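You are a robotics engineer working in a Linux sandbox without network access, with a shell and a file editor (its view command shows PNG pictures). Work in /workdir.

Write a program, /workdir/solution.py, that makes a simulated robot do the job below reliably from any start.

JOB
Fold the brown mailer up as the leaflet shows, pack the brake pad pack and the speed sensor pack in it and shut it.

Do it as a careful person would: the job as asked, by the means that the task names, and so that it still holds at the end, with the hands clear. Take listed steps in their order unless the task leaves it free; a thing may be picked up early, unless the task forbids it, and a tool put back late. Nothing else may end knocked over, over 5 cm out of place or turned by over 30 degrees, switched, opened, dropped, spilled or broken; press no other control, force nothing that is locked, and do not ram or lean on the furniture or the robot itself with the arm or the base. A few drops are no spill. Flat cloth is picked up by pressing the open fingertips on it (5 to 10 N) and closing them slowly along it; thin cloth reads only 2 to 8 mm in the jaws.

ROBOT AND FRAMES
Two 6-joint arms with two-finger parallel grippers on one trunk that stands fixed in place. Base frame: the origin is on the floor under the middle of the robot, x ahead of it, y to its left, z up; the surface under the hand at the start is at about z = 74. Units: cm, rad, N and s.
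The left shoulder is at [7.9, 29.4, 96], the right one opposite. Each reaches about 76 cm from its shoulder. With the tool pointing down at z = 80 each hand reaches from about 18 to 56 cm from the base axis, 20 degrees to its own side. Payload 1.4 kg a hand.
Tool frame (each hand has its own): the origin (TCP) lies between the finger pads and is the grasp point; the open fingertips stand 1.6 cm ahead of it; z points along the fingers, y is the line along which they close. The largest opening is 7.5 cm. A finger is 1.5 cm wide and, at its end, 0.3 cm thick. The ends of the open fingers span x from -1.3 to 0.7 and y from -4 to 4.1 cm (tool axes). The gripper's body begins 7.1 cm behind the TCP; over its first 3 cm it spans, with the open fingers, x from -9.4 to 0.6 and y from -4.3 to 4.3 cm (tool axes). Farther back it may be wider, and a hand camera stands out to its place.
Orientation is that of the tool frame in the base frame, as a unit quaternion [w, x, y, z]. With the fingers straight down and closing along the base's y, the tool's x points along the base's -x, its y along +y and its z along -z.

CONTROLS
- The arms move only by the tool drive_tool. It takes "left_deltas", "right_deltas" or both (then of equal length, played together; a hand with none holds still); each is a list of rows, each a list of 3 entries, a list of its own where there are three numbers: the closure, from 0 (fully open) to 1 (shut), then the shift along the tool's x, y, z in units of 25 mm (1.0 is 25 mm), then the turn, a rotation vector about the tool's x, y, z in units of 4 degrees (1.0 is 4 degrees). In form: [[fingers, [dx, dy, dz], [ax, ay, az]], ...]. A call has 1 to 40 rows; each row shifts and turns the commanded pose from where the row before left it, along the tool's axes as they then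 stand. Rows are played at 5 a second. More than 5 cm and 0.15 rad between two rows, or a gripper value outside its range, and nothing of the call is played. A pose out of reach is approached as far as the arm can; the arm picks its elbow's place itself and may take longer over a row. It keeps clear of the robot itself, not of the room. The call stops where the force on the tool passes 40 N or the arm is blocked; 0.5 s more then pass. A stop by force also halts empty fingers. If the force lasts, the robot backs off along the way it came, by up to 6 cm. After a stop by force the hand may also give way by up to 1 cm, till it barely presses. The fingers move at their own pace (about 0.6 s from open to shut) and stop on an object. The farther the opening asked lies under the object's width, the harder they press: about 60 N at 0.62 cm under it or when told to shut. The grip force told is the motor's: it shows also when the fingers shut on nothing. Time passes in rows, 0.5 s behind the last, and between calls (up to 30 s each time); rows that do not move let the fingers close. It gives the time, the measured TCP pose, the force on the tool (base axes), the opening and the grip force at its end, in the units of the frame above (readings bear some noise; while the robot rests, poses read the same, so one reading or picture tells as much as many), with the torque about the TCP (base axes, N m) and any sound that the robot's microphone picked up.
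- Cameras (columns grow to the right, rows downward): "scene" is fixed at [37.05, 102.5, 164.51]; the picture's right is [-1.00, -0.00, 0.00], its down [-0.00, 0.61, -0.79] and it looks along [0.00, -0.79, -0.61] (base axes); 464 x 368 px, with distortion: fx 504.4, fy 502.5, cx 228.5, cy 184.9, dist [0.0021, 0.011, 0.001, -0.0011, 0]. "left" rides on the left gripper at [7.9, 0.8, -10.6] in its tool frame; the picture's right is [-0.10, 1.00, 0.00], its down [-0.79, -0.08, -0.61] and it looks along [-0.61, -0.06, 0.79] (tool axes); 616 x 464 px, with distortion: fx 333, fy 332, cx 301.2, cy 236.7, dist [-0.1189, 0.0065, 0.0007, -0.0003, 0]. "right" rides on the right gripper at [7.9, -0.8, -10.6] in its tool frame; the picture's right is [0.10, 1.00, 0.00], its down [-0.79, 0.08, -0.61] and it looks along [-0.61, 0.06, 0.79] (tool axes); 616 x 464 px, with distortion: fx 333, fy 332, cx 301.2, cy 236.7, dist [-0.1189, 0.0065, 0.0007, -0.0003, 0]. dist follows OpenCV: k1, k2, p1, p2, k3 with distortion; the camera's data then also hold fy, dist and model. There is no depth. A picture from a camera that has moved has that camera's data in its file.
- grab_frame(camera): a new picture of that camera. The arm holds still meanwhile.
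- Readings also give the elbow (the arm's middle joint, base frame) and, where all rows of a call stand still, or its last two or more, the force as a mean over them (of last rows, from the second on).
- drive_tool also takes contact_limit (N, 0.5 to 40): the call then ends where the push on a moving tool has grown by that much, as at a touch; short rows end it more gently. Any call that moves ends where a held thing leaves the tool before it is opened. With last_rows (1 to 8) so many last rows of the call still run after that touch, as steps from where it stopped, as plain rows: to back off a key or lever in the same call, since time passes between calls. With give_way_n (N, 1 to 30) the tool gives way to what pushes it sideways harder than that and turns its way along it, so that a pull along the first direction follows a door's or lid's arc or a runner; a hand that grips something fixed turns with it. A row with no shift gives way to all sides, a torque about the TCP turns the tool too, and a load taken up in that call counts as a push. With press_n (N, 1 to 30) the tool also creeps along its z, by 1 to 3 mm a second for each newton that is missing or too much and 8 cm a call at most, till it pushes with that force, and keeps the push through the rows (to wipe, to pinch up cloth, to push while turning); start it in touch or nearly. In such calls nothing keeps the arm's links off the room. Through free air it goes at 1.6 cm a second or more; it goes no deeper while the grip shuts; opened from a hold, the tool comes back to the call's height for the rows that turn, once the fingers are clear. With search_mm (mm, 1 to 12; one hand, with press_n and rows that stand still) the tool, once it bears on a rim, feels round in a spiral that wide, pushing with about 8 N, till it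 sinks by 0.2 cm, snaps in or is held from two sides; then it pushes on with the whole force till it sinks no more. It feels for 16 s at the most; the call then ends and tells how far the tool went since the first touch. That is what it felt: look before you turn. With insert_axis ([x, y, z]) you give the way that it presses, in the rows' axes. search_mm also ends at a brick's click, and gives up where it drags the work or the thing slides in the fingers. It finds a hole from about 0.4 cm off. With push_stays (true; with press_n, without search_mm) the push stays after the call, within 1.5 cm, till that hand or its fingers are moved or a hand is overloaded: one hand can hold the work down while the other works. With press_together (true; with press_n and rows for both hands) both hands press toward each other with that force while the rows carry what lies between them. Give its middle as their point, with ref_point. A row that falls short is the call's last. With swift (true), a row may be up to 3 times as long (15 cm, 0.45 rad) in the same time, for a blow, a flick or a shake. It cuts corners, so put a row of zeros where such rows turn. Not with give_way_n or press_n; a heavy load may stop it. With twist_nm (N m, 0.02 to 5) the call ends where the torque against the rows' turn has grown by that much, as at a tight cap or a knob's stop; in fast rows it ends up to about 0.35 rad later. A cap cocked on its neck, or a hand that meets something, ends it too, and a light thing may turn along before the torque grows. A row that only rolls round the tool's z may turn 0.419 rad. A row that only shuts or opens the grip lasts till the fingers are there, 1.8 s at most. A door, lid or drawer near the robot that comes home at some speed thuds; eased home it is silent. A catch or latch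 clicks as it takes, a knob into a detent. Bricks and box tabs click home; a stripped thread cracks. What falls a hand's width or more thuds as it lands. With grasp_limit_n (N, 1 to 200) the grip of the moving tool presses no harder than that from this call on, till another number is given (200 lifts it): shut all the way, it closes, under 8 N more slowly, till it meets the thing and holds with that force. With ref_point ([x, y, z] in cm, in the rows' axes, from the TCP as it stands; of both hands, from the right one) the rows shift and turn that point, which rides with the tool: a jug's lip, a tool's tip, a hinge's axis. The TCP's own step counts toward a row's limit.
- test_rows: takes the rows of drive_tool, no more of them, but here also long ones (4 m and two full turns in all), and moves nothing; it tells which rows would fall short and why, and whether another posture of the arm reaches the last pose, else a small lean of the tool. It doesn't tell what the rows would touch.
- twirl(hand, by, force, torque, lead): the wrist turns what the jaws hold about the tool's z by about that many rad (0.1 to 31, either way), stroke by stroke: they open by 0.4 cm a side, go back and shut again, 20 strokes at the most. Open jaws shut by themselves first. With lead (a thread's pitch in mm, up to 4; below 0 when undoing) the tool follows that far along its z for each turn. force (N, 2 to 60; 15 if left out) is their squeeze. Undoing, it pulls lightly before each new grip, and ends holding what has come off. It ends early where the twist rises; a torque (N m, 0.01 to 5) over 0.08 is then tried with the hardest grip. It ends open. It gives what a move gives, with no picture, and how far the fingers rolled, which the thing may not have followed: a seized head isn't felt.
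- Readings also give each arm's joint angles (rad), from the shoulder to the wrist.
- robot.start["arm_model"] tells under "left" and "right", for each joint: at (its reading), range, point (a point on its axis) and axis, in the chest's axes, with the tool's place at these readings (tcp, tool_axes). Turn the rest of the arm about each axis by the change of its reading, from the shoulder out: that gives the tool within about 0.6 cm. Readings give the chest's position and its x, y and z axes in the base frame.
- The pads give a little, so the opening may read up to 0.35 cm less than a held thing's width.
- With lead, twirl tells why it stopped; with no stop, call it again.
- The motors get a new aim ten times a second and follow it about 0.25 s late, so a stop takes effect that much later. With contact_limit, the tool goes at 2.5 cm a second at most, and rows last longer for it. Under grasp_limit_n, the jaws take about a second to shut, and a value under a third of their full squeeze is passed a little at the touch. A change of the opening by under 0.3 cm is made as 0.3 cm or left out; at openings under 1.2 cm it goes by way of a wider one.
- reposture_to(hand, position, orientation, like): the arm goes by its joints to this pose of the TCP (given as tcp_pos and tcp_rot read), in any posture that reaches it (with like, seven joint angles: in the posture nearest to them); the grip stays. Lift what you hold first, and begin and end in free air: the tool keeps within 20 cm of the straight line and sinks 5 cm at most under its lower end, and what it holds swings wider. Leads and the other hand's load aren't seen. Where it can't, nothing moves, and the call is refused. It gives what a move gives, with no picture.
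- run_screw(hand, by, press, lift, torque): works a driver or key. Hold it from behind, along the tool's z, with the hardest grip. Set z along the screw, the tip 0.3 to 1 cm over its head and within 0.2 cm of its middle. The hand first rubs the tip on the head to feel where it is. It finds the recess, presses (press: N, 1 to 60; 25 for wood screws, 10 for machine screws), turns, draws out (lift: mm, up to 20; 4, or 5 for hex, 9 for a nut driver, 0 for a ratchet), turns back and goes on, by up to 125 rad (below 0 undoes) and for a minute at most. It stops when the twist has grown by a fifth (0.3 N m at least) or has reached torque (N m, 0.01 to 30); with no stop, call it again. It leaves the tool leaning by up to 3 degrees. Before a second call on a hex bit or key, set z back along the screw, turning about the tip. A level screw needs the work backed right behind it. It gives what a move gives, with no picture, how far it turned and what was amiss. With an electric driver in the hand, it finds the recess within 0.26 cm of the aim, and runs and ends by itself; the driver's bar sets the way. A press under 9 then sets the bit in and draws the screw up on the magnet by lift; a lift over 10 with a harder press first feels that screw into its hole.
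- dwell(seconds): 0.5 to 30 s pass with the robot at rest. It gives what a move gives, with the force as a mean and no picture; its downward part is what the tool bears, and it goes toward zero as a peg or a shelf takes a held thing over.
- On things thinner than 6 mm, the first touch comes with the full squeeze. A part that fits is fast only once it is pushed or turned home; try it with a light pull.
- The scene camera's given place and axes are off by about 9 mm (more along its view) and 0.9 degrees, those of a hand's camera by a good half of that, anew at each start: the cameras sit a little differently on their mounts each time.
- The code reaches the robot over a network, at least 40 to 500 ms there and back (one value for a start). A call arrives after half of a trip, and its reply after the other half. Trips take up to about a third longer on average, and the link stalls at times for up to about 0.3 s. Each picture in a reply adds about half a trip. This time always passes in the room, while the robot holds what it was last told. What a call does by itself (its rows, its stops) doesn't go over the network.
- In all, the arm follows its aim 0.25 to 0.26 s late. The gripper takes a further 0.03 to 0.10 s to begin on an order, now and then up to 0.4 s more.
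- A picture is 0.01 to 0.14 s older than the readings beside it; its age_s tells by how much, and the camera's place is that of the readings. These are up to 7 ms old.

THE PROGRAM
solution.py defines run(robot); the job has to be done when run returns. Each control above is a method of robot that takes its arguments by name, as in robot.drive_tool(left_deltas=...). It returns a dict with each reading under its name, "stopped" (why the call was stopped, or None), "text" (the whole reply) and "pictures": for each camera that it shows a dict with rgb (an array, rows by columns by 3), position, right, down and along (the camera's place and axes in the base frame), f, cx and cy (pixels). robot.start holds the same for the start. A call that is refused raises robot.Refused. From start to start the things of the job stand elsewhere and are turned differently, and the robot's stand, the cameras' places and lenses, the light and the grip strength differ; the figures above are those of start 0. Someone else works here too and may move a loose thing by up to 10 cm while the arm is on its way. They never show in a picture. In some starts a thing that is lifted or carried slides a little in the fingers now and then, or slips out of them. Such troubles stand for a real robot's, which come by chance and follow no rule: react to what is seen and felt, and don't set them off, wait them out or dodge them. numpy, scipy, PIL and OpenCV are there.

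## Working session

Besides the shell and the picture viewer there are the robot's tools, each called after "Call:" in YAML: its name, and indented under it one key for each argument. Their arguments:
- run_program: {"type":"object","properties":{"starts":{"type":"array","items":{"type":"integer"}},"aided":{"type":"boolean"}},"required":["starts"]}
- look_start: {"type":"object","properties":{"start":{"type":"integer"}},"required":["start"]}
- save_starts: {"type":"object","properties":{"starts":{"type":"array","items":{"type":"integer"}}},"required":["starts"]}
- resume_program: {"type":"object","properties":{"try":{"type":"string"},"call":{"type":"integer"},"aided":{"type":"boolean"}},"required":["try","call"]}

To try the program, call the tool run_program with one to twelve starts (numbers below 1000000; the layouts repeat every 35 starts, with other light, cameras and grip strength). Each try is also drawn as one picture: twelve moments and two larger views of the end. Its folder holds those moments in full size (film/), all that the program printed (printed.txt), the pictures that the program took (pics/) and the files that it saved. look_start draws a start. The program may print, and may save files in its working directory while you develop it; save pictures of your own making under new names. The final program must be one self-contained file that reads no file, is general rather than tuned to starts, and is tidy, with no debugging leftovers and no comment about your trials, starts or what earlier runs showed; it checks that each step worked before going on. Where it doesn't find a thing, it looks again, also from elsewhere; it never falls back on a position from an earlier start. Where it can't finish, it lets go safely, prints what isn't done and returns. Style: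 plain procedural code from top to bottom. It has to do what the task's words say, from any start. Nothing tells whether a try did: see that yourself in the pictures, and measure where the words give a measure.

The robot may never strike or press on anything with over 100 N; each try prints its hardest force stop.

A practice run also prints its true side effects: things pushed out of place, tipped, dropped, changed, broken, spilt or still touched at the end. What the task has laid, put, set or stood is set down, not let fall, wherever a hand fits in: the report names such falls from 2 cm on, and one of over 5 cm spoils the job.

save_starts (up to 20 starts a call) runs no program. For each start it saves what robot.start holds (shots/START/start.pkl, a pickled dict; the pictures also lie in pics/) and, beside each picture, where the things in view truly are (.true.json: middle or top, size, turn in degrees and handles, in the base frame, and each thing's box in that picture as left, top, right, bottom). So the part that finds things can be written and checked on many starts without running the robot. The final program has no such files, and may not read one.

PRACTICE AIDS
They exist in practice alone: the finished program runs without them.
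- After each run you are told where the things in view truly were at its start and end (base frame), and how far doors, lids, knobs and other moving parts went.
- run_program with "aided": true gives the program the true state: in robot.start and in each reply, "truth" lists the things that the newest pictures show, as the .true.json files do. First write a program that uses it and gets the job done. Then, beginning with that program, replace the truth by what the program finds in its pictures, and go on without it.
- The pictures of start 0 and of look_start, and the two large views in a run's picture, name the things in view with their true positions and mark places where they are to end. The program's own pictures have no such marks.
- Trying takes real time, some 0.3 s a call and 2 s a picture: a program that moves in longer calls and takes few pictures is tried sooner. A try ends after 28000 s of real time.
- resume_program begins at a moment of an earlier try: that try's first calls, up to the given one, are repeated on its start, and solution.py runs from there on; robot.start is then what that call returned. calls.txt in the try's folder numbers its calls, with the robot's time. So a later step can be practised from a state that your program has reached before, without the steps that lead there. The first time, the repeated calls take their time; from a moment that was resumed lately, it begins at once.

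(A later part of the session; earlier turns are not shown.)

```bash
cd /workdir; cat src/e_plan.py
```

```text
# ---------------------------------------------------------------- choosing how the hands stand

UP = np.array([0.0, 0.0, 1.0])
FINGERS = 2 * len(FINGER)
TIPS = np.r_[np.tile(FINGER[:, 2] > -0.5, 2), np.zeros(len(BODY) + 11, bool)]
HULL = np.array([[0, 3.3, -0.4, 3.5], [0, -3.3, -0.4, 3.5], [-4.3, 0, -7.3, 8.5], [8.7, 0, -12.1, 3.5]])
SWAYING = ("lid", "tuck", "wing+", "wing-")
COARSE = np.r_[np.tile((FINGER[:, 2] > 1.2) | (FINGER[:, 2] < -2.5), 2), np.ones(len(BODY) + 11, bool)]


def to_room(point):
    origin, B = box_frame(S["box"])
    return origin + B @ np.asarray(point, float)


def to_mailer(points, box=None):
    origin, B = box_frame(S["box"] if box is None else box)
    return (points - origin) @ B


def pokes(toward, spread, tilts, best, step=30):
    """Tool axes that point down and, tilted, toward a heading or beside it, at any roll; with what each costs."""
    options = []
    for tilt in tilts:
        for aside in spread if tilt else [0]:
            R = turn("z", np.degrees(np.arctan2(toward[1], toward[0])) + aside) @ turn("y", -tilt) @ DOWN
            options += [(R @ turn("z", roll), abs(tilt - best) / 150 + abs(aside) / 300) for roll in range(0, 360, step)]
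    return options


def straddles(across, pitches, best=0.0):
    """Tool axes whose fingers close along a line, pitched about it; with what each costs."""
    across = unit(across)
    z = unit(across * across[2] - UP)
    return [(spin(across * np.radians(pitch)) @ frame(z, flip * np.cross(across, z)), abs(pitch - best) / 150)
            for pitch in pitches for flip in (1, -1)]


def clearance(centres, radii, at):
    """How clear an arm's balls are, at a stop, of the card, the table and the packs: 1 is ample, 0 touches.

    The fingertips may touch the panels that the stop names under touch, the whole fingers those under grip.
    """
    local, folds = to_mailer(centres, at.get("box")), dict(S["folds"], **at.get("folds", {}))
    finger = np.arange(len(radii)) < FINGERS
    ample, gap = np.where(finger, 0.5, 1.3), np.full(local.shape[:-1], 99.0)
    for name, near in gaps_to_card(local, folds):
        if name in at.get("clasp", ()):
            continue
        if name in at.get("grip", ()):
            near = near + 99 * finger
        elif name in at.get("touch", ()):
            near = near + 99 * TIPS + 0.4 * finger
        elif name in SWAYING:
            near = near - at.get("sway", 0.1) * np.maximum(local[..., 2] - 3, 0)
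        gap = np.minimum(gap, near)
    gap = np.min([gap, np.where(TIPS, 99, centres[..., 2] - TABLE), gap_to_things(centres)], 0)
    for name, pack in S["packs"].items():
        if name not in at.get("grip", ()):
            near = (centres - pack["at"]) @ turn("z", pack["yaw"]) - [0, 0, pack["size"][2] / 2]
            gap = np.minimum(gap, np.linalg.norm(np.maximum(np.abs(near) - pack["size"] / 2, 0), axis=-1) - 0.5)
    return ((gap - radii) / ample).min(-1)


def gap_to_body(hand, q):
    """How far the hull that the robot keeps round a hand is from its chest and shoulders."""
    p, R = forward(hand, q)
    centres = np.abs(p[..., None, :] + HULL[:, :3] @ np.swapaxes(R, -1, -2))
    chest = np.linalg.norm(np.maximum(centres - [14.6, 40, 85.3], 0), axis=-1)
    shoulder = np.linalg.norm(np.maximum(np.abs(centres - [6.8, 30, 92]) - [0, 0, 5], 0), axis=-1) - 3.7
    return (np.minimum(chest, shoulder) - HULL[:, 3]).min(-1)


def gap_between(a, a_radii, b, b_radii):
    a, b = a[..., COARSE, :], b[..., COARSE, :]
    squares = (a ** 2).sum(-1)[..., :, None] + (b ** 2).sum(-1)[..., None, :] - 2 * a @ np.swapaxes(b, -1, -2)
    return (np.sqrt(np.maximum(squares, 0)) - a_radii[COARSE, None] - b_radii[COARSE]).min((-1, -2))


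def rate(hand, way, options, keep):
    """The best of the options (axes, cost, shift) for a hand to go a way: (score, axes, shift, balls at each stop)."""
    axes, costs = np.array([o[0] for o in options]), np.array([o[1] for o in options])
    shifts = np.array([o[2] if len(o) > 2 else np.zeros(3) for o in options])
    postures, score = [], np.ones(len(options))
    for s in way:
        origin, B = box_frame(s.get("box", S["box"]))
        R = B @ s["R"] @ axes
        q, room = inverse(hand, origin + (s["tip"] + shifts @ s["R"].T) @ B.T - TIP * R[..., 2], R)
        postures.append(q)
        score = np.min([score, (room - 0.03) / 0.15, (gap_to_body(hand, q) - 0.8 - np.linalg.norm(s["force"]) / 8) / 2.5], 0)
    alive, balls = np.nonzero(score > 0)[0], []
    if not len(alive):
        return []
    for s, q in zip(way, postures):
        balls.append(arm_balls(hand, q[alive], s["opening"]))
        score[alive] = np.minimum(score[alive], clearance(*balls[-1], s))
    centres = np.stack([b[0] for b in balls], 1).astype(np.float32)
    order = [k for k in np.argsort(costs[alive] - score[alive])[:keep] if score[alive[k]] > 0]
    return [dict(score=score[alive[k]], cost=costs[alive[k]], axes=axes[alive[k]], shift=shifts[alive[k]], balls=centres[k],
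                 radii=balls[0][1]) for k in order]


def grips(inward, pitches, best=0.0):
    """Tool axes, in a flat panel's frame, that take it by its faces; with what each costs."""
    z = np.r_[inward, 0.0]
    return [(turn("z", p) @ frame(z, flip * np.cross(UP, z)), abs(p - best) / 150) for p in pitches for flip in (1, -1)]


def shifted(options, shifts):
    """Each of the options at each of some shifts (x, y, z, cost)."""
    return [(R, cost + shift[3], np.array(shift[:3], float)) for R, cost in options for shift in shifts]


def holding_way(way):
    return [stop([0, 0, 0.3], force=-20 * UP, folds=s.get("folds", {}), touch=s.get("under", ("base", "outer+", "outer-"))) for s in way]


def holds(spots):
    """Ways to press a closed hand on any of some spots (x, y, z, cost)."""
    return shifted([(R, np.arccos(-R[2, 2]) / 4) for R, _ in pokes([1, 0], range(0, 360, 30), (0, 15, 28, 40, 50), 0)[::2]], spots)


def standing(hand):
    """An arm where it is, in the form of a rated option."""
    centres, radii = arm_balls(hand, S[hand]["q"] + deflection(S[hand]["q"], S[hand]["errors"]), S[hand]["opening"])
    return dict(score=1.0, cost=0.0, balls=centres[None], radii=radii)


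def best_plan(way, options, other_way=None, other_options=None, hands=HANDS):
    """Which hand goes a way and how, and how the other goes its own (without one, it stays where it is); or None."""
    best, plan = -9.0, None
    for hand in hands:
        firsts = rate(hand, way, options, 40)
        seconds = rate(OTHER[hand], other_way, other_options, 250) if firsts and other_way else [standing(OTHER[hand])]
        count = min(len(way), len(other_way or way))
        for first in firsts if seconds else []:
            if first["score"] - first["cost"] <= best:
                break
            apart = gap_between(first["balls"][:count], first["radii"], np.array([s["balls"][:count] for s in seconds]), first["radii"]).min(1)
            score = np.minimum(np.minimum([s["score"] for s in seconds], (apart - 2.5) / 3.5), first["score"])
            total = np.where(score > 0, score - first["cost"] - [s["cost"] for s in seconds], -9)
            if total.max() > best:
                k = total.argmax()
                best, plan = total[k], dict(first, hand=hand, score=score[k], other=dict(seconds[k], hand=OTHER[hand]))
    return plan


def choose(*ways, **hands):
    plan = best_plan(*ways, **hands)
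    if plan is None:
        raise Hitch("the hands find no room for this")
    dev_plan(plan)
    return plan


def in_room(plan, way):
    """A way in the mailer's frame, as the chosen hand goes it."""
    stops = []
    for s in way:
        origin, B = box_frame(s.get("box", S["box"]))
        stops.append(dict(s, tip=origin + B @ (s["tip"] + s["R"] @ plan["shift"]), R=B @ s["R"] @ plan["axes"], force=(s["force"].reshape(2, 3) @ B.T).ravel()))
    return stops


def travel(hand, goal):
    """Goes to a stop through free air, by the joints, over or round whatever is in the way."""
    arm, other = S[hand], S[OTHER[hand]]
    if np.abs(arm["aim"] - arm["q"]).max() > 0.06 and not arm["force"].any():
        arm["aim"] = arm["q"] + np.clip(arm["aim"] - arm["q"], -0.5 * DRAG_DOWN, 0.5 * DRAG_UP)
    start, end = arm["q"], within_limits(joints_for(hand, goal["tip"] - TIP * goal["R"][:, 2], goal["R"])[0])
    obstacle = arm_balls(OTHER[hand], other["q"], other["opening"])
    opening = max(arm["asked"], goal["opening"])
    chance, best, t = np.random.default_rng(0), (-99.0, None), np.linspace(0, 1, 12)[:, None]
    for attempt in range(80):
        lift = np.array([0, -0.12 * min(attempt, 3 + attempt % 3), 0, 0, 0, 0])
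        vias = [within_limits(q + lift + chance.normal(0, [0.3, 0.15, 0.15, 0.2, 0.2, 0.3]) * (attempt > 5)) for q in (start, end)]
        corners = [start] + vias + [end]
        path = np.concatenate([a + (b - a) * t for a, b in zip(corners[:-1], corners[1:])])
        centres, radii = arm_balls(hand, path + deflection(start, arm["errors"]), opening)
        clear = np.min([clearance(centres, radii + arm["load"] * TIPS, {}) / 2.5,
                        gap_between(centres, radii, *obstacle) / 5, gap_to_body(hand, path) / 2.5], 0)
        tips = forward(hand, path)[0]
        needed = np.minimum(min(clear[0], 1) + np.linalg.norm(tips - tips[0], axis=1) / 8 - 0.15,
                            min(clear[-1], 1) + np.linalg.norm(tips - tips[-1], axis=1) / 8 - 0.15)
        margin = (clear - np.minimum(needed, 1)).min()
        if margin > best[0]:
            best = margin, corners
        if margin >= 0:
            break
    dev_travel(hand, attempt, best[0])
    route = []
    for a, b in zip(best[1][:-1], best[1][1:]):
        rows = int(np.ceil(max(np.linalg.norm(forward(hand, a)[0] - forward(hand, b)[0]) / 3.5, np.abs(a - b).max() / 0.125)))
        route += [(a + (b - a) * k / rows, arm["asked"], np.zeros(6)) for k in range(1, rows + 1)]
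    route.append((end, goal["opening"], np.zeros(6)))
    if not play({hand: against_friction(hand, route)}):
        raise Hitch("the %s arm was stopped on its way" % hand)
    if goal["exact"]:
        settle(hand, goal)
```

```bash
cd /workdir; cat src/g_hands.py
```

```text
# ---------------------------------------------------------------- what every step needs

ALL = tuple(PANELS)
MARK = {1: "+", -1: "-"}


def posture_stop(hand, q):
    """The stop of an open hand at a posture that is given for the left arm, and mirrored for the right."""
    p, R = true_pose(hand, np.array(q) * [SIDE[hand], 1, 1, 1, SIDE[hand], SIDE[hand]])
    return stop(p + TIP * R[:, 2], R, JAW)


def withdraw(hands=HANDS):
    """Takes hands to where they are out of the way and their cameras see the mailer."""
    for hand in hands:
        rest = posture_stop(hand, [0.45 + SIDE[hand] * np.clip(S["box"][1], -25, 25) / 45, 0.36, 1.85, 1.29, -1.03, 1.1])
        if np.linalg.norm(pose_of(hand)[0] - rest["tip"]) > 4:
            travel(hand, rest)


def free_hands():
    return [hand for hand in HANDS if np.linalg.norm(S[hand]["force"]) < 3]


def observe(worked=None, stir=1.0):
    """Brings the belief up to date with a picture from each hand that bears no load. Says whether they fit."""
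    return track([look(hand) for hand in free_hands()], worked, stir)


def views_round(count):
    """Views of the mailer from postures that differ as much as they can."""
    views = []
    for hand in HANDS:
        withdraw([OTHER[hand]])
        options = [(R, 0, -15 * R[:, 2]) for R, _ in pokes([1, 0], range(0, 360, 30), (0, 25, 50), 0)]
        way, taken = [stop([0, 2, 4], opening=JAW)], [S[hand]["q"]]
        plans, other = rate(hand, way, options, 999), standing(OTHER[hand])
        goals = [in_room(plan, way)[0] for plan in plans
                 if plan["score"] > 0.9 and gap_between(plan["balls"], plan["radii"], other["balls"], plan["radii"])[0] > 6]
        postures = np.array([inverse(hand, goal["tip"], goal["R"])[0] for goal in goals])
        for _ in range(count if goals else 0):
            k = np.linalg.norm((postures[:, None] - taken) * [2, 2, 2, 1, 1, 0.4], axis=2).min(1).argmax()
            taken.append(postures[k])
            travel(hand, goals[k])
            views.append(look(hand))
    withdraw()
    return views


def go(plan, way):
    if not move(plan["hand"], in_room(plan, way)):
        raise Hitch("the %s hand was held up" % plan["hand"])


def approach(plan, first):
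    """The chosen hand comes to a stop and makes sure from there where the mailer is."""
    travel(plan["hand"], in_room(plan, [first])[0])
    before = S["box"].copy()
    if not observe(stir=0.5) or np.abs((S["box"] - before) * [1, 1, 0.3]).max() > 2.5:
        raise Hitch("the mailer is not where it was")


def follow(plan, way):
    approach(plan, way[0])
    go(plan, way[1:])


def press(plan, force):
    """Sets a closed hand on its spot and keeps it pressing there."""
    follow(plan, [stop([0, 0, 4]), stop([0, 0, 1.1], exact=0.25), stop([0, 0, 0.3], step=0.3), stop([0, 0, 0.3], force=-force * UP)])


def let_go(hand, opening=0.0):
    """Takes the load off a hand, opens it if asked, and draws it back along its fingers or upward."""
    tip, R = pose_of(hand)
    move(hand, [stop(tip, R, S[hand]["asked"])])
    if opening:
        jaws(hand, opening, 3)
    away = -R[:, 2] if opening else unit(UP - R[:, 2])
    for back in (6.5, 4, 2):
        if joints_for(hand, tip + back * away - TIP * R[:, 2], R)[1] > 0:
            return move(hand, [stop(tip + back * away, R, S[hand]["asked"], step=2)])


def hands_off():
    """Sets down what is carried, and lets go of everything."""
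    S.pop("hold", None)
    for hand in sorted(HANDS, key=lambda hand: np.linalg.norm(S[hand]["force"])):
        tip, R = pose_of(hand)
        if S[hand]["load"] and S[hand]["squeeze"] > 8:
            for height in np.arange(tip[2] - 1, TABLE, -1):
                lower = stop([*tip[:2], height], R, S[hand]["asked"], step=0.5, near=1.2)
                if joints_for(hand, lower["tip"] - TIP * R[:, 2], R)[1] < 0 or not move(hand, [lower]):
                    break
        S[hand]["load"] = 0.0
        if tip[2] < TABLE + 22:
            let_go(hand, np.clip(S[hand]["asked"] + 1.4, 3, JAW))


def take_stock(worked):
    """Looks at what a step has done, if need be from other sides."""
    withdraw(free_hands())
    if not observe(worked):
        hands_off()
        anywhere = {name: range(0, 121, 8) for name in ALL[1:] if name not in S["fixed"]}
        if not track(views_round(3), {**worked, **anywhere}, 2.0):
            raise Hitch("the mailer is not to be seen")


def achieve(what, done, step, worked=None, tries=4):
    """Repeats a step until the pictures show that it is done; worked names the creases that it bends."""
    for _ in range(tries):
        if done():
            return
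        try:
            step()
        except Hitch as hitch:
            print("%s: %s" % (what, hitch))
            hands_off()
        take_stock(worked or {})
        dev_step(what)
    if not done():
        raise Hitch("could not " + what)


def riding(name, point, folds, **more):
    """A stop that rides on a panel."""
    R, t = folded(dict(S["folds"], **folds))[name]
    return stop(R @ np.asarray(point, float) + t, R, folds=folds, **more)
```

```bash
cd /workdir; cat src/k_fold.py
```

```text
# ---------------------------------------------------------------- the front and the back wall

LIMIT = 118.0
FRONT_GRIP = [0, -7.8, MID]


def front_lift_way():
    """One pad presses against the front wall's edge and takes it up, about the back crease."""
    inward, gape = np.array([0, 1.0, 0]), 3.2
    edge, across = np.array([0, -11.37, 0]), inward * np.cos(0.2) + UP * np.sin(0.2)
    pad, more = edge + gape / 2 * across, dict(opening=gape, grip=ALL, under=("back", "base"))
    way = [stop(pad - 0.9 * inward + 3 * UP, **more), stop(pad - 0.6 * inward + 0.7 * UP, exact=0.12, **more),
           stop(pad - 0.6 * inward, step=0.3, **more), stop(pad - 0.6 * inward, force=-6 * UP, pause=0.2, **more),
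           stop(pad, force=6 * inward - 4 * UP, step=0.2, pause=0.5, **more), stop(pad, force=12 * inward - 3 * UP, pause=0.5, **more)]
    for angle, push, lift in ((4, 12, 0.5), (8, 12, 1), (13, 12, 1.6), (20, 12, 2), (30, 12, 2), (41, 12, 2), (52, 12, 2),
                              (40, 6, 1), (28, 0, 0)):
        folds = {"base": angle, "back": angle, "front": 4.3 * lift}
        force = turn("x", -angle) @ [0, push, lift]
        way.append(stop(on_panel("front", edge, dict(FLAT, **folds)) + pad - edge, force=force, step=0.4 + angle / 80, folds=folds, **more))
        if push == 12:
            way[-1].update(pause=0.2, near=2.0)
    way.append(stop(way[-1]["tip"] - 2 * inward + UP, folds=folds, **more))
    return way, straddles(across, range(-30, 31, 10))


def on_front(base, back, front, down=0.0, ahead=0.0):
    """The stop of a hand that grips the front wall."""
    return riding("front", FRONT_GRIP, {"base": base, "back": back, "front": front}, force=turn("x", -base) @ [0, 0, ahead] - down * UP,
                  grip=ALL, under=("back", "base"), step=1.2)


def walls_way(raised):
    """The raised front wall is gripped, swung over the back crease and back, and then folded over its own."""
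    R, folds = turn("x", -35), {"base": raised, "back": raised}
    middle = on_panel("front", [0, -9.6, MID], dict(FLAT, **folds))
    more = dict(opening=5.0, under=("back", "base"), folds=folds)
    reach = [stop(middle - 4 * R[:, 1], R, **more), stop(middle + 1.8 * R[:, 1], R, exact=0.15, grip=ALL, **more)]
    reach.append(dict(reach[-1], opening=0.0, rows=4, exact=0, pause=0.2))
    held = [on_front(a, a, f, ahead=2) for a, f in ((20, 15), (40, 5), (60, 0))] + [on_front(76, 76, 0, 4, 4.5), on_front(88, 88, 0, 15, 4.5)]
    swing = [on_front(a, a, f, 15, push) for a, f, push in ((97, 5, 2), (108, 8, -1), (LIMIT, 8, -4))]
    swing += [on_front(100, 100, 0, 8), on_front(82, 82, 0, 4), on_front(66, 66, 0, 2), on_front(45, 66, 5), on_front(22, 66, 20),
              on_front(0, 66, 45, 4)] + [on_front(0, 66, a, 6) for a in (70, 95, LIMIT)]
    swing[2]["pause"] = swing[-1]["pause"] = 1.5
    return reach + held, swing + [on_front(0, 66, 92, 4), on_front(0, 66, 68)]


def plan_walls():
    """The plans for the swing, with the hand that holds the back wall down, and for the first lift; or None."""
    (lift, straddling), (held, swing) = front_lift_way(), walls_way(18)
    plan = best_plan(held + swing, shifted(grips([0, 1], range(-40, 41, 10)), [(x, 0, 0, abs(x) / 30) for x in (-3, 0, 3)]),
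                     holding_way(held), holds([(x, y, 0, abs(abs(x) - 3) / 30) for x in (-5, -3, 3, 5) for y in (8.4, 9.2)]))
    first = plan and best_plan(lift, shifted(straddling, [(plan["other"]["shift"][0], 0, 0, 0)]), holding_way(lift),
                               [(plan["other"]["axes"], 0, plan["other"]["shift"])], hands=[plan["hand"]])
    return first and (plan, first)


def raise_walls():
    plans = plan_walls()
    if not plans:
        raise Hitch("the hands find no room for this")
    plan, first = plans
    dev_plan(plan)
    hand, lift = plan["hand"], front_lift_way()[0]
    press(plan["other"], 20)
    for _ in range(4):
        approach(first, lift[0])
        if not move(hand, in_room(first, lift[1:])):
            let_go(hand, 3.3)
        S["folds"].update(base=18, back=18)
        travel(hand, in_room(plan, walls_way(18)[0])[0])
        if observe({("base", "back"): range(0, 31, 3)}, 0.5) and S["folds"]["base"] > 9:
            break
    else:
        raise Hitch("the front wall's edge does not come up")
    held, swing = walls_way(S["folds"]["base"])
    go(plan, held)
    S["folds"].update(held[-1]["folds"])
    let_go(OTHER[hand])
    withdraw([OTHER[hand]])
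    S["folds"].update(swing[-1]["folds"])
    go(plan, swing)
    let_go(hand, 4)


def over_front(front, height, **more):
    return riding("front", [0, FRONT_GRIP[1] - height, MID], {"front": front}, grip=("front",), **more)


def gripping_front(height=0.0):
    front = S["folds"]["front"]
    return [over_front(front, height + 6, opening=4), over_front(front, height, opening=4, exact=0.15), over_front(front, height, rows=4, pause=0.2)]


def carry_box(goal):
    """Takes the front wall and slides the mailer toward a pose, as far as one grip allows."""
    release()
    front, options = S["folds"]["front"], shifted(grips([0, 1], range(-40, 41, 10)), [(x, 0, 0, abs(x) / 30) for x in (-4, 0, 4)])
    for share in (1, 0.7, 0.5, 0.3):
        poses = passage(share * change_to(goal), 7)
        way = [over_front(front, 0.3, box=pose) for pose in poses[1:]] + [over_front(front, 0, box=poses[-1], exact=0.15)]
        way += [over_front(front, 0, box=poses[-1], opening=4, pause=0.2), over_front(front, 6, box=poses[-1], opening=4)]
        plan = best_plan(gripping_front() + way, options)
        if plan and plan["score"] > 0.3:
            break
    plan = plan or choose(gripping_front() + way, options)
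    dev_plan(plan)
    follow(plan, gripping_front())
    S["box"] = poses[-1]
    go(plan, way)


def pushing(name, spot, angle, force=0.0, **more):
    """The stop of a closed fingertip on a panel's outer face."""
    s = riding(name, np.r_[spot, -0.35], {name: angle})
    return stop(s["tip"], force=force * s["R"][:, 2], folds={name: angle}, touch=(name,), **dict(dict(step=1.2), **more))


def overbend_front(side):
    """A fingertip presses the front wall far over, so that it springs back upright."""
    now, spot, out = S["folds"]["front"], [5.0 * side, -10.2], np.array([0, -1.0, 0])
    first, lead = pushing("front", spot, now)["tip"], {"front": max(now, 70)}
    way = [stop(first + 5 * out + 3 * UP, folds=lead), stop(first + 1.2 * out, folds=lead, touch=("front",))]
    way += [pushing("front", spot, a, f, step=0.8) for a, f in ((78, 3), (95, 5), (110, 6), (125, 6), (138, 7))]
    way.append(pushing("front", spot, 150, 13, pause=2))
    way += [pushing("front", spot, a) for a in (135, 115, 98, 84)]
    way.append(stop(way[-1]["tip"] + 5 * out + 2 * UP, folds={"front": 85}))
    spots = [(side * x, y, 0, abs(x - 12) / 30) for x in (8, 12, 14, 17) for y in (0, 3.5)]
    under = [dict(s, under=["base"] + [panel + mark for panel in ("outer", "top", "inner") for mark in "+-"]) for s in way]
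    plan = choose([dict(s, sway=0.0) for s in way], pokes(-out, range(-60, 61, 20), (25, 35, 45, 55), 40), holding_way(under), holds(spots))
    press(plan["other"], 22)
    follow(plan, way)
    S["folds"].update({"front": 85, "front ear+": -8, "front ear-": -8})
    let_go(plan["other"]["hand"])


# ---------------------------------------------------------------- the ears and the side walls

UPRIGHT = 88.0


def hold_stop(front=UPRIGHT, down=12.0, **more):
    return over_front(front, 0, force=-down * UP, **more)


def release():
    """The hand that holds the front wall lets it spring back gently and goes away."""
    hold = S.pop("hold", None)
    if hold:
        rest = hold["rest"]
        go(hold, [hold_stop(rest + 2, 0), over_front(rest + 2, 0, opening=4, pause=0.2), over_front(rest, 6, opening=4)])
        S["folds"]["front"] = rest
    withdraw()


def while_held(way, options, side):
    """Plans a way for one hand while the other holds the front wall upright, and has it take that hold."""
    hold, holding = S.get("hold"), [dict(hold_stop(), folds=s.get("folds", {})) for s in way]
    plan = hold and best_plan(way, options, holding, [(hold["axes"], 0, hold["shift"])], hands=[OTHER[hold["hand"]]])
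    if plan and plan["score"] > 0.15:
        dev_plan(plan)
        return plan
    release()
    rest = S["folds"]["front"]
    choices = shifted(grips([0, 1], range(-40, 41, 10), -25 * side), [(-side * x, 0, 0, (6 - x) / 20) for x in (6, 3)])
    plan = choose(way, options, holding + gripping_front(), choices)
    follow(plan["other"], gripping_front() + [hold_stop(rest), hold_stop()])
    S["hold"] = dict(plan["other"], rest=rest)
    S["folds"]["front"] = UPRIGHT
    return plan


def fold_ear(name):
    """A fingertip pushes an ear round into the box, so far that it springs back square."""
    side, end = (1 if "+" in name else -1), (1 if "back" in name else -1)
    now, spot = S["folds"][name], [12.6 * side, end * (8.5 + np.clip((65 - S["folds"][name.split()[0]]) / 18, 0, 1.2))]

    def at(angle, force=0.0, **more):
        s = pushing(name, spot, angle, force * (0.3 + angle / 230))
        return dict(s, R=turn("z", -side * end * 0.25 * (angle - 90)), **more)

    behind, away = at(now - 38, folds={}, touch=()), np.array([side, 0.4 * end, 0.7])
    way = [dict(behind, tip=behind["tip"] + d * away) for d in (6, 3, 0)] + [at(a, 2.2 + 0.4 * end) for a in np.linspace(now + 10, 160 + 4 * end, 7)]
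    way[3]["grip"] = way[4]["grip"] = (name,)
    way[-1]["pause"] = 2.0
    way += [at(125), at(100), at(78, folds={name: 90})]
    way.append(dict(way[-1], tip=way[-1]["tip"] + [5 * side, 0, 4]))
    follow(while_held(way, pokes([-side, 0], range(-50, 51, 10), (25, 35, 45, 55), 40, 15), side), way)
    S["folds"][name] = 90


def flap_stop(side, x, z, tilt, opening, angles, push=(0, 0), **more):
    """A stop, by its outer fingertip, of a hand that leans out over a side flap and closes across it."""
    R, names = turn("y", tilt * side), [name + MARK[side] for name in ("outer", "top", "inner")]
    folds = dict(zip(names, angles))
    for ear in ("front ear" + MARK[side], "back ear" + MARK[side]):
        folds[ear] = max(S["folds"][ear], angles[0])
        if angles[0] > 80:
            names.append(ear)
    return stop([x * side, 0, z] - R[:, 0] * side * opening / 2, R, opening, [push[0] * side, 0, push[1]], folds=folds, grip=names, **more)


def raise_side(side):
    """The box is lifted for a finger to get under a side flap, which it then swings up."""
    def wedge(x, z, angle, force=0.0, **more):
        a = np.radians(angle)
        return flap_stop(side, x, z, 52, 0, (angle, 0, 0), push=(-force * np.sin(a), force * np.cos(a)), **more)

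    under = [wedge(26, 4, 0), wedge(23, 1.2, 0), wedge(18.8, 1.2, 0, exact=0.3)]
    swing = [wedge(*at, step=1) for at in ((17, 3.2, 35, 2), (14.5, 4, 52, 3), (12, 4.4, 66, 4))]
    swing += [wedge(10.2, 4.6, 83, 5, step=1, pause=2), wedge(12, 4.4, 66), wedge(15, 4, 52), wedge(23, 5, 50)]
    plan = while_held(under + swing, straddles([1, 0, 0], range(-40, 41, 10)), side)
    follow(plan, under[:2])
    go(S["hold"], [hold_stop(down=0), hold_stop(down=0, box=np.r_[S["box"], 4.5])])
    go(plan, under[2:])
    go(S["hold"], [hold_stop(down=0, exact=0.15), hold_stop()])
    go(plan, swing)
    S["folds"]["outer" + MARK[side]] = 45


def on_ear(side, back, out=0.0, down=0.0, **more):
    name = "back ear" + MARK[side]
    return riding(name, [side * (11.2 + out), 7.9 + out, MID], {"back": back}, force=[0, 0, -down, 0, -0.02 * side * down, 0],
                  grip=(name,), sway=0.03, **more)


def on_wall(side, out=0.0, down=0.0, **more):
    names = [name + MARK[side] for name in ("outer", "top", "inner", "front ear", "back ear")]
    return stop([8.98 * side, -0.5 * out, 3 + out], force=[0, 0, -down, 0, -0.02 * side * down, 0], grip=names, sway=0.03, **more)


def rolled(side):
    return S["folds"]["top" + MARK[side]] + S["folds"]["inner" + MARK[side]] > 165 and S["folds"]["outer" + MARK[side]] > 83


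def squeezing(side, z, opening, down=0.0):
    return flap_stop(side, 9.4, z, 0, opening, (90, 85, 95), push=(-1.5, -down), step=0.3, pause=0.4)


def leading(side, angle, opening, push=0.0):
    """The inner fingertip stays on one spot of a side flap while it swings up."""
    a, tilt = np.radians(angle), np.radians(58)
    x, z = 9.45 + 9.8 * np.cos(a) + opening * np.cos(tilt), 9.8 * np.sin(a) - opening * np.sin(tilt)
    folds = [max(angle + 8, S["folds"]["outer" + MARK[side]])] + [S["folds"][name + MARK[side]] for name in ("top", "inner")]
    return flap_stop(side, x, z, 58, opening, folds, push=(-push, 0), step=0.8)


def seat_tabs(plan, side):
    """The rolled wall is stroked downward under a light pinch, until its tabs click into their slots."""
    for gap, first in ((1.0, 1.0), (0.92, 0.5), (0.9, 0.9), (1.0, 0.5)):
        for way in ([(3.0, first, 0)], [(0.9, gap, 4)], [(0.9, gap, 8)], [(1.0, 1.4, 0), (3.0, 1.4, 0)]):
            if not S["clicks"]:
                go(plan, [squeezing(side, *at) for at in way])
    let_go(plan["hand"], 3.0)


def steady_across(side, way, options):
    """Plans a way at one side wall while the other hand holds the box by the far side, and has it take that hold."""
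    back = S["folds"]["back"]
    if rolled(-side):
        reach = [on_wall(-side, 6, opening=4), on_wall(-side, opening=4, exact=0.15), on_wall(-side, rows=4, pause=0.2)]
        held, choices = [on_wall(-side, down=14)] * 2, options
    else:
        reach = [on_ear(-side, back, 5.5, opening=3), on_ear(-side, back, opening=3, exact=0.15), on_ear(-side, back, rows=4, pause=0.2)]
        held = [on_ear(-side, angle, down=down) for angle, down in ((back, 6), (max(back, 79), 12), (87, 12))]
        choices = shifted(grips([0, -1], [side * p for p in range(25, 61, 5)], side * 30), [(0, 0, 0, 0)])
    plan = choose([dict(s, folds=dict(s["folds"], back=max(back, 88)), sway=0.06) for s in way], options, held[-1:] * len(way) + reach, choices)
    follow(plan["other"], reach + held[:-1])
    S["folds"].update(held[-2].get("folds", {}))
    return plan, held[-1:]


def roll_side(side):
    """One finger pushes the outer wall upright while the other takes the inner wall over its top and down."""
    release()
    flap = [name + MARK[side] for name in ("outer", "top", "inner")]
    if rolled(side):
        lead = [dict(squeezing(side, z, 3.0), force=np.zeros(6), step=1, exact=exact) for z, exact in ((9, 0), (7, 0.2))]
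        roll = [dict(squeezing(side, 3.0, 3.0), force=np.zeros(6), step=1)]
    else:
        first = leading(side, S["folds"][flap[0]] - 17, 2.0)
        lead = [dict(first, tip=first["tip"] + [6 * side, 0, 2]), first]
        lead += [leading(side, *at) for at in ((45, 4, 0.5), (60, 5.5, 1), (75, 6.6, 1.5), (88, 7.2, 2)) if at[0] > S["folds"][flap[0]] - 10]
        roll = [flap_stop(side, x, z, tilt, w, angles, push=(-f, -d), step=0.8, exact=0.3, mend=2.0) for x, z, tilt, w, angles, f, d in (
            (11.3, 3.3, 58, 7, (90, 20, 12), 1, 0), (9.7, 3.0, 57, 6.5, (90, 35, 20), 1.5, 0.5), (9.6, 3.0, 45, 5.8, (90, 60, 20), 2, 1),
            (9.6, 3.0, 32, 5.1, (90, 85, 20), 2.5, 1), (9.55, 2.8, 16, 4.3, (90, 95, 35), 2.5, 1), (9.5, 2.3, 2, 3.3, (90, 95, 55), 2.5, 1))]
    options = shifted(straddles([1, 0, 0], range(-45, 46, 5)), [(0, -y, 0, y / 20) for y in (0, 1)])
    plan, upright = steady_across(side, lead + roll + [squeezing(side, 1.5, 1.7, 12)], options)
    follow(plan, lead)
    go(plan["other"], upright)
    go(plan, roll)
    S["clicks"] = 0
    go(plan, [squeezing(side, z, w, down) for z, w, down in ((2.4, 2.5, 0), (2.7, 1.9, -2), (3.0, 1.4, -3))])
    seat_tabs(plan, side)
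    let_go(plan["other"]["hand"], 3.5)
    S["folds"].update(zip(flap, (90, 82, 98) if S["clicks"] else (55, 50, 40)), back=87)
```

```bash
cd /workdir; cat src/l_lid.py src/m_job.py
```

```text
# ---------------------------------------------------------------- the lid

PALM = 8.7
PINCHED = 117


def while_steadied(side, way, options):
    """One hand takes the front wall on one side, slides the box home and holds it down, while the other goes a way."""
    home, holder, reach = S["home"], "right" if side > 0 else "left", gripping_front(1)
    held = over_front(S["folds"]["front"], 1, force=-12 * UP, box=home)
    choices = shifted(grips([0, 1], range(-60, 61, 10), 25 * side), [(side * x, 0, 0, 0) for x in (2, 4, 6)])
    plan = choose([dict(s, box=home) for s in way], options, [held] * len(way) + reach, choices, hands=[OTHER[holder]])
    follow(plan["other"], reach)
    S["box"] = home.copy()
    go(plan["other"], [dict(held, force=held["force"] / 6, exact=0.3), held])
    follow(plan, way)
    let_go(holder, 3.5)


def at_wing(side, angle, opening, lid=0.0, push=0.0, out=0.0, **more):
    """The stop of a hand that has one fingertip on a wing's outer face and the other behind the lid."""
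    name = "wing" + MARK[side]
    x, _, z = on_panel(name, [11.6 * side, 0, 0], dict(FLAT, **{name: angle}))
    folds = {name: np.clip(angle, S["folds"][name] * (angle < 90), 172), "lid": S["folds"]["lid"] + lid}
    force = push * np.array([-side * np.sin(np.radians(angle)), -np.cos(np.radians(angle)), 0])
    return riding("lid", [x + side * out, 17.0, z - opening / 2], folds, opening=opening, force=force, grip=(name, "lid"), sway=0.03, **more)


def fold_wing(side):
    """A wing is swept round, pinched flat on the lid and let go again."""
    name = "wing" + MARK[side]
    now = S["folds"][name]
    behind = [dict(at_wing(side, now - 30, 3.0, out=out, exact=0.3 * (out == 0)), grip=()) for out in (6, 0)]
    sweep = [at_wing(side, *at, step=1) for at in ((20, 3, 9, 1.3), (50, 4, 11, 2.3), (80, 5.2, 5, 3), (105, 5.2, 0, 3), (130, 4.2, 0, 2.5)) if at[0] > now]
    sweep[-1]["exact"] = 0.3
    pinch = [at_wing(side, 148, 2.2, step=0.6), at_wing(side, 172, 0.7, step=0.6), dict(at_wing(side, 172, 0.7), opening=0.0, pause=0.6)]
    leave = [at_wing(side, a, w, step=1) for a, w in ((140, 3.6), (110, 5.2), (85, 5.2))] + [at_wing(side, 85, 5.2, out=5)]
    leave = [dict(s, folds={name: max(s["folds"][name], 96)}) for s in leave]
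    options = shifted(grips([-side, 0], [side * p for p in range(10, 71, 10)], 35 * side), [(0, 0, 0, 0)])
    while_steadied(-side, behind + sweep + pinch + leave, options)
    S["folds"][name] = 95


def crease_tuck():
    """The tuck is gripped and bent forward as far as the wrist goes."""
    def at(tuck, out=0.0, **more):
        return riding("tuck", [0, 23.9 + out, MID], {"tuck": tuck}, force=[0, (tuck - now) / 50, 0], grip=("tuck", "lid"), sway=0.03, **more)

    now = S["folds"]["tuck"]
    way = [at(now, 6, opening=4), at(now, opening=4, exact=0.2), at(now, rows=4, pause=0.2)] + [at(a) for a in np.linspace(now, 78, 5)[1:]]
    way += [dict(s, force=np.zeros(6)) for s in (at(42), at(42, opening=4, pause=0.2), at(42, 6, opening=4))]
    while_steadied(1 if S["home"][1] > 0 else -1, way, shifted(grips([0, -1], range(-60, 61, 10)), [(x, 0, 0, abs(x) / 30) for x in (-4, 0, 4)]))
    S["folds"]["tuck"] = 38


def palm_tuck():
    """The open hand comes down over the lid, and its palm presses the tuck's edge down."""
    def at(tuck, lean, force=0.0, up=0.0, **more):
        folds, R = {"tuck": tuck, "lid": 0.0}, turn("x", lean)
        edge = on_panel("tuck", [0, 27.5, 0], dict(S["folds"], **folds))
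        return stop(edge + R @ [0, 1.7, up - PALM], R, JAW, -force * R[:, 2], 0.8, folds=folds, clasp=("tuck", "lid"), sway=0.03, **more)

    now = S["folds"]["tuck"]
    way = [at(now, 32, up=PALM + 1), at(now, 20, up=4.5), at(now, 12, up=1, exact=0.3)]
    way += [at(*a) for a in ((60, 14, 2), (80, 24, 3.8), (100, 29, 4.2)) if a[0] > now]
    way += [at(119, 29, 8, pause=1), at(95, 27, 2), at(68, 20, up=0.5), at(68, 32, up=PALM + 1)]
    follow(choose(way, shifted(straddles([0, 1, 0], [0]), [(x, 0, 0, abs(x) / 30) for x in range(-8, 9, 2)])), way)
    S["folds"]["tuck"] = 63


def over_lid(name, spot, lid, tuck, lean, gape, force=0.0, **more):
    """The stop of a hand that straddles the crease between lid and tuck, with one fingertip on one of them, so far from that crease."""
    R, way = turn("x", lean), 1 if name == "tuck" else -1
    tip = on_panel(name, [0, 22.43 + way * spot, 0], dict(S["folds"], lid=lid, tuck=tuck)) + way * gape / 2 * R[:, 1]
    return stop(tip, R, gape, -force * R[:, 2], folds={"lid": lid, "tuck": tuck}, grip=("lid", "tuck"), sway=0.0, **dict(dict(step=0.8), **more))


def onto_tuck(lid):
    """The way of a hand that comes down on the tuck, until it straddles the crease, and leads the lid to an angle."""
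    now, tuck = S["folds"]["lid"], S["folds"]["tuck"]
    first = over_lid("tuck", 3.0, now, tuck, lid - 3, 4.6)
    way = [dict(first, tip=first["tip"] + up * first["R"][:, 2], exact=exact) for up, exact in ((4, 0), (0.6, 0.2))]
    push = (PINCHED - tuck) / 16
    return way + [over_lid("tuck", 3.0, (now + lid) / 2, (tuck + PINCHED) / 2, lid - 3, 4.6, push / 2),
                  over_lid("tuck", 3.0, lid, PINCHED, lid - 3, 4.4, push, exact=0.2, mend=2)]


def over_crease(way):
    follow(choose(way, shifted(straddles([0, 1, 0], range(-30, 31, 10)), [(x, 0, 0, abs(x) / 20) for x in (-2, 0, 2)])), way)


def pinch_tuck():
    """The tuck is pinched flat on the lid, so that it springs back square."""
    lid = max(S["folds"]["lid"], 13)
    way = onto_tuck(lid) + [over_lid("tuck", 3.2, lid, *at, step=0.4) for at in ((140, lid - 2, 2.6, 3), (160, lid, 1.4, 1.5), (172, lid, 0.7))]
    way.append(dict(way[-1], opening=0.0, pause=0.6))
    way += [over_lid("tuck", 3.0, *at) for at in ((lid, 140, lid - 2, 3), (lid, 110, lid - 3, 4.6), (lid / 2, 85, lid - 3, 4.6))]
    way.append(dict(way[-1], tip=way[-1]["tip"] + 4 * UP))
    over_crease(way)
    S["folds"]["tuck"] = 98


def swing_lid():
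    """The lid and the tuck are pinched to a V and swung down until the tuck is in the box."""
    start = max(S["folds"]["lid"], 18)
    way = onto_tuck(start) + [over_lid("tuck", 3.0, start, PINCHED, start - 6, 2.9, 1, step=0.4, pause=0.2)]
    way += [over_lid("tuck", 3.0, a, PINCHED, a - 10, 2.8, 1, exact=0.3, mend=2) for a in (32, 45, 56, 64, 70) if a > start + 6]
    way += [over_lid("lid", 2.2, *at, step=0.3) for at in ((73, 105, 38, 3.5, 2), (78, 100, 20, 5, 4), (84, 100, 12, 6.5, 5), (76, 100, 12, 6.5))]
    way.append(dict(way[-1], tip=way[-1]["tip"] + 7 * UP, step=1.5))
    over_crease(way)
    S["folds"].update(lid=78)


def press_lid():
    """A closed hand presses the lid home."""
    def at(lid, force=0.0, up=0.0, **more):
        folds = {"lid": lid, "tuck": 100}
        return stop(on_panel("lid", [0, 20.6, -0.3], dict(S["folds"], **folds)) + up * UP, force=-force * UP, folds=folds,
                    touch=("lid", "tuck"), sway=0.0, **more)

    now = min(S["folds"]["lid"], 80)
    way = [at(now, up=4), at(now, up=0.7, exact=0.3), at(82, 3, step=0.5), at(89, 6, step=0.3), at(91, 14, pause=1.0), at(88, step=0.3),
           at(now, up=4, step=0.6)]
    follow(choose(way, pokes([0, 1], (-60, -30, 0, 30, 60), (0, 15, 30), 10)), way)
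    S["folds"].update(lid=90, tuck=90)


# ---------------------------------------------------------------- the job

def fold(name):
    return S["folds"][name]


def bend(what, name, least, step, most=130):
    """Works on one crease until it rests at some least angle."""
    achieve(what, lambda: fold(name) >= least, step, {name: range(0, most + 1, 5)})


def bring_home(slack):
    achieve("bring the box home", lambda: near_to(S["home"], slack), lambda: carry_box(S["home"]), tries=6)


def lay_out():
    survey()
    first = choose_places()
    dev_note("places", first, S["home"])
    withdraw()
    for name in PACKS:
        achieve("set the %s aside" % name, lambda: name in S["packs"] and not in_the_way(S["packs"][name]["at"]), lambda: park(name))
    achieve("turn the blank", lambda: near_to(first, 4) and walls_can_rise(S["box"]), lambda: drag_blank(first), tries=10)
    track(views_round(5))


def fold_front_and_back():
    achieve("raise the front and back walls", lambda: min(fold("front"), fold("back")) > 40, raise_walls,
            {"back": range(0, 96, 5), "front": range(0, 96, 5)})
    bring_home(2.5)
    bend("stand the front wall up", "front", 78, lambda: overbend_front(1))


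def fold_ears():
    bring_home(3.5)
    for name in ("back ear+", "front ear+", "back ear-", "front ear-"):
        bend("fold the " + name[:-1], name, 78, lambda: fold_ear(name))


def lift_flap(side, least):
    bend("raise a side wall", "outer" + MARK[side], least, lambda: raise_side(side), 90)


def lock_side(side):
    def step():
        bring_home(2.5)
        lift_flap(side, 30)
        roll_side(side)

    flap = tuple(name + MARK[side] for name in ("outer", "top", "inner"))
    shapes = [(90, 82, 98), (90, 70, 108)] + [(a, b, c) for a in (40, 55, 70, 85) for b in (5, 25, 45, 65) for c in (5, 25, 45, 65)]
    S["clicks"] = 0
    achieve("lock a side wall", lambda: S["clicks"] and rolled(side), step,
            {flap: shapes, **{name: () for name in flap}, "back": range(50, 95, 5), "wing" + MARK[side]: range(0, 80, 8)})
    fix({**dict(zip(flap, shapes[0])), "front ear" + MARK[side]: 90, "back ear" + MARK[side]: 90, "front": 89, "back": 90, "base": 0})


def fold_sides():
    for side in (-1, 1):
        lift_flap(side, 33)
    for side in (1, -1):
        lock_side(side)


def pack_both():
    for name, side in ((BRAKE, -1), (SENSOR, 1)):
        achieve("pack the " + name, lambda: in_box(name), lambda: put_in(name, side), tries=6)
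        S["packs"].pop(name)


def fold_lid():
    bend("crease the tuck", "tuck", 25, crease_tuck)
    bend("fold the tuck", "tuck", 50, palm_tuck)
    bend("pinch the tuck", "tuck", 84, pinch_tuck)
    for side in (-1, 1):
        bend("fold a wing", "wing" + MARK[side], 86, lambda: fold_wing(side))


def shut_lid():
    bring_home(2.0)
    bend("bring the tuck into the box", "lid", 58, swing_lid, 95)
    S["folds"]["lid"] = min(fold("lid"), 80)
    bend("press the lid shut", "lid", 87, press_lid, 95)


STAGES = (lay_out, fold_front_and_back, fold_ears, fold_sides, pack_both, fold_lid, shut_lid)


def run(robot):
    set_up(robot)
    left = list(STAGES)
    try:
        while left:
            left[0]()
            left.pop(0)
    except (Hitch, robot.Refused) as hitch:
        print("Stopped: %s. Not done: %s." % (hitch, ", ".join(stage.__name__.replace("_", " ") for stage in left)))
        hands_off()
    withdraw()
```

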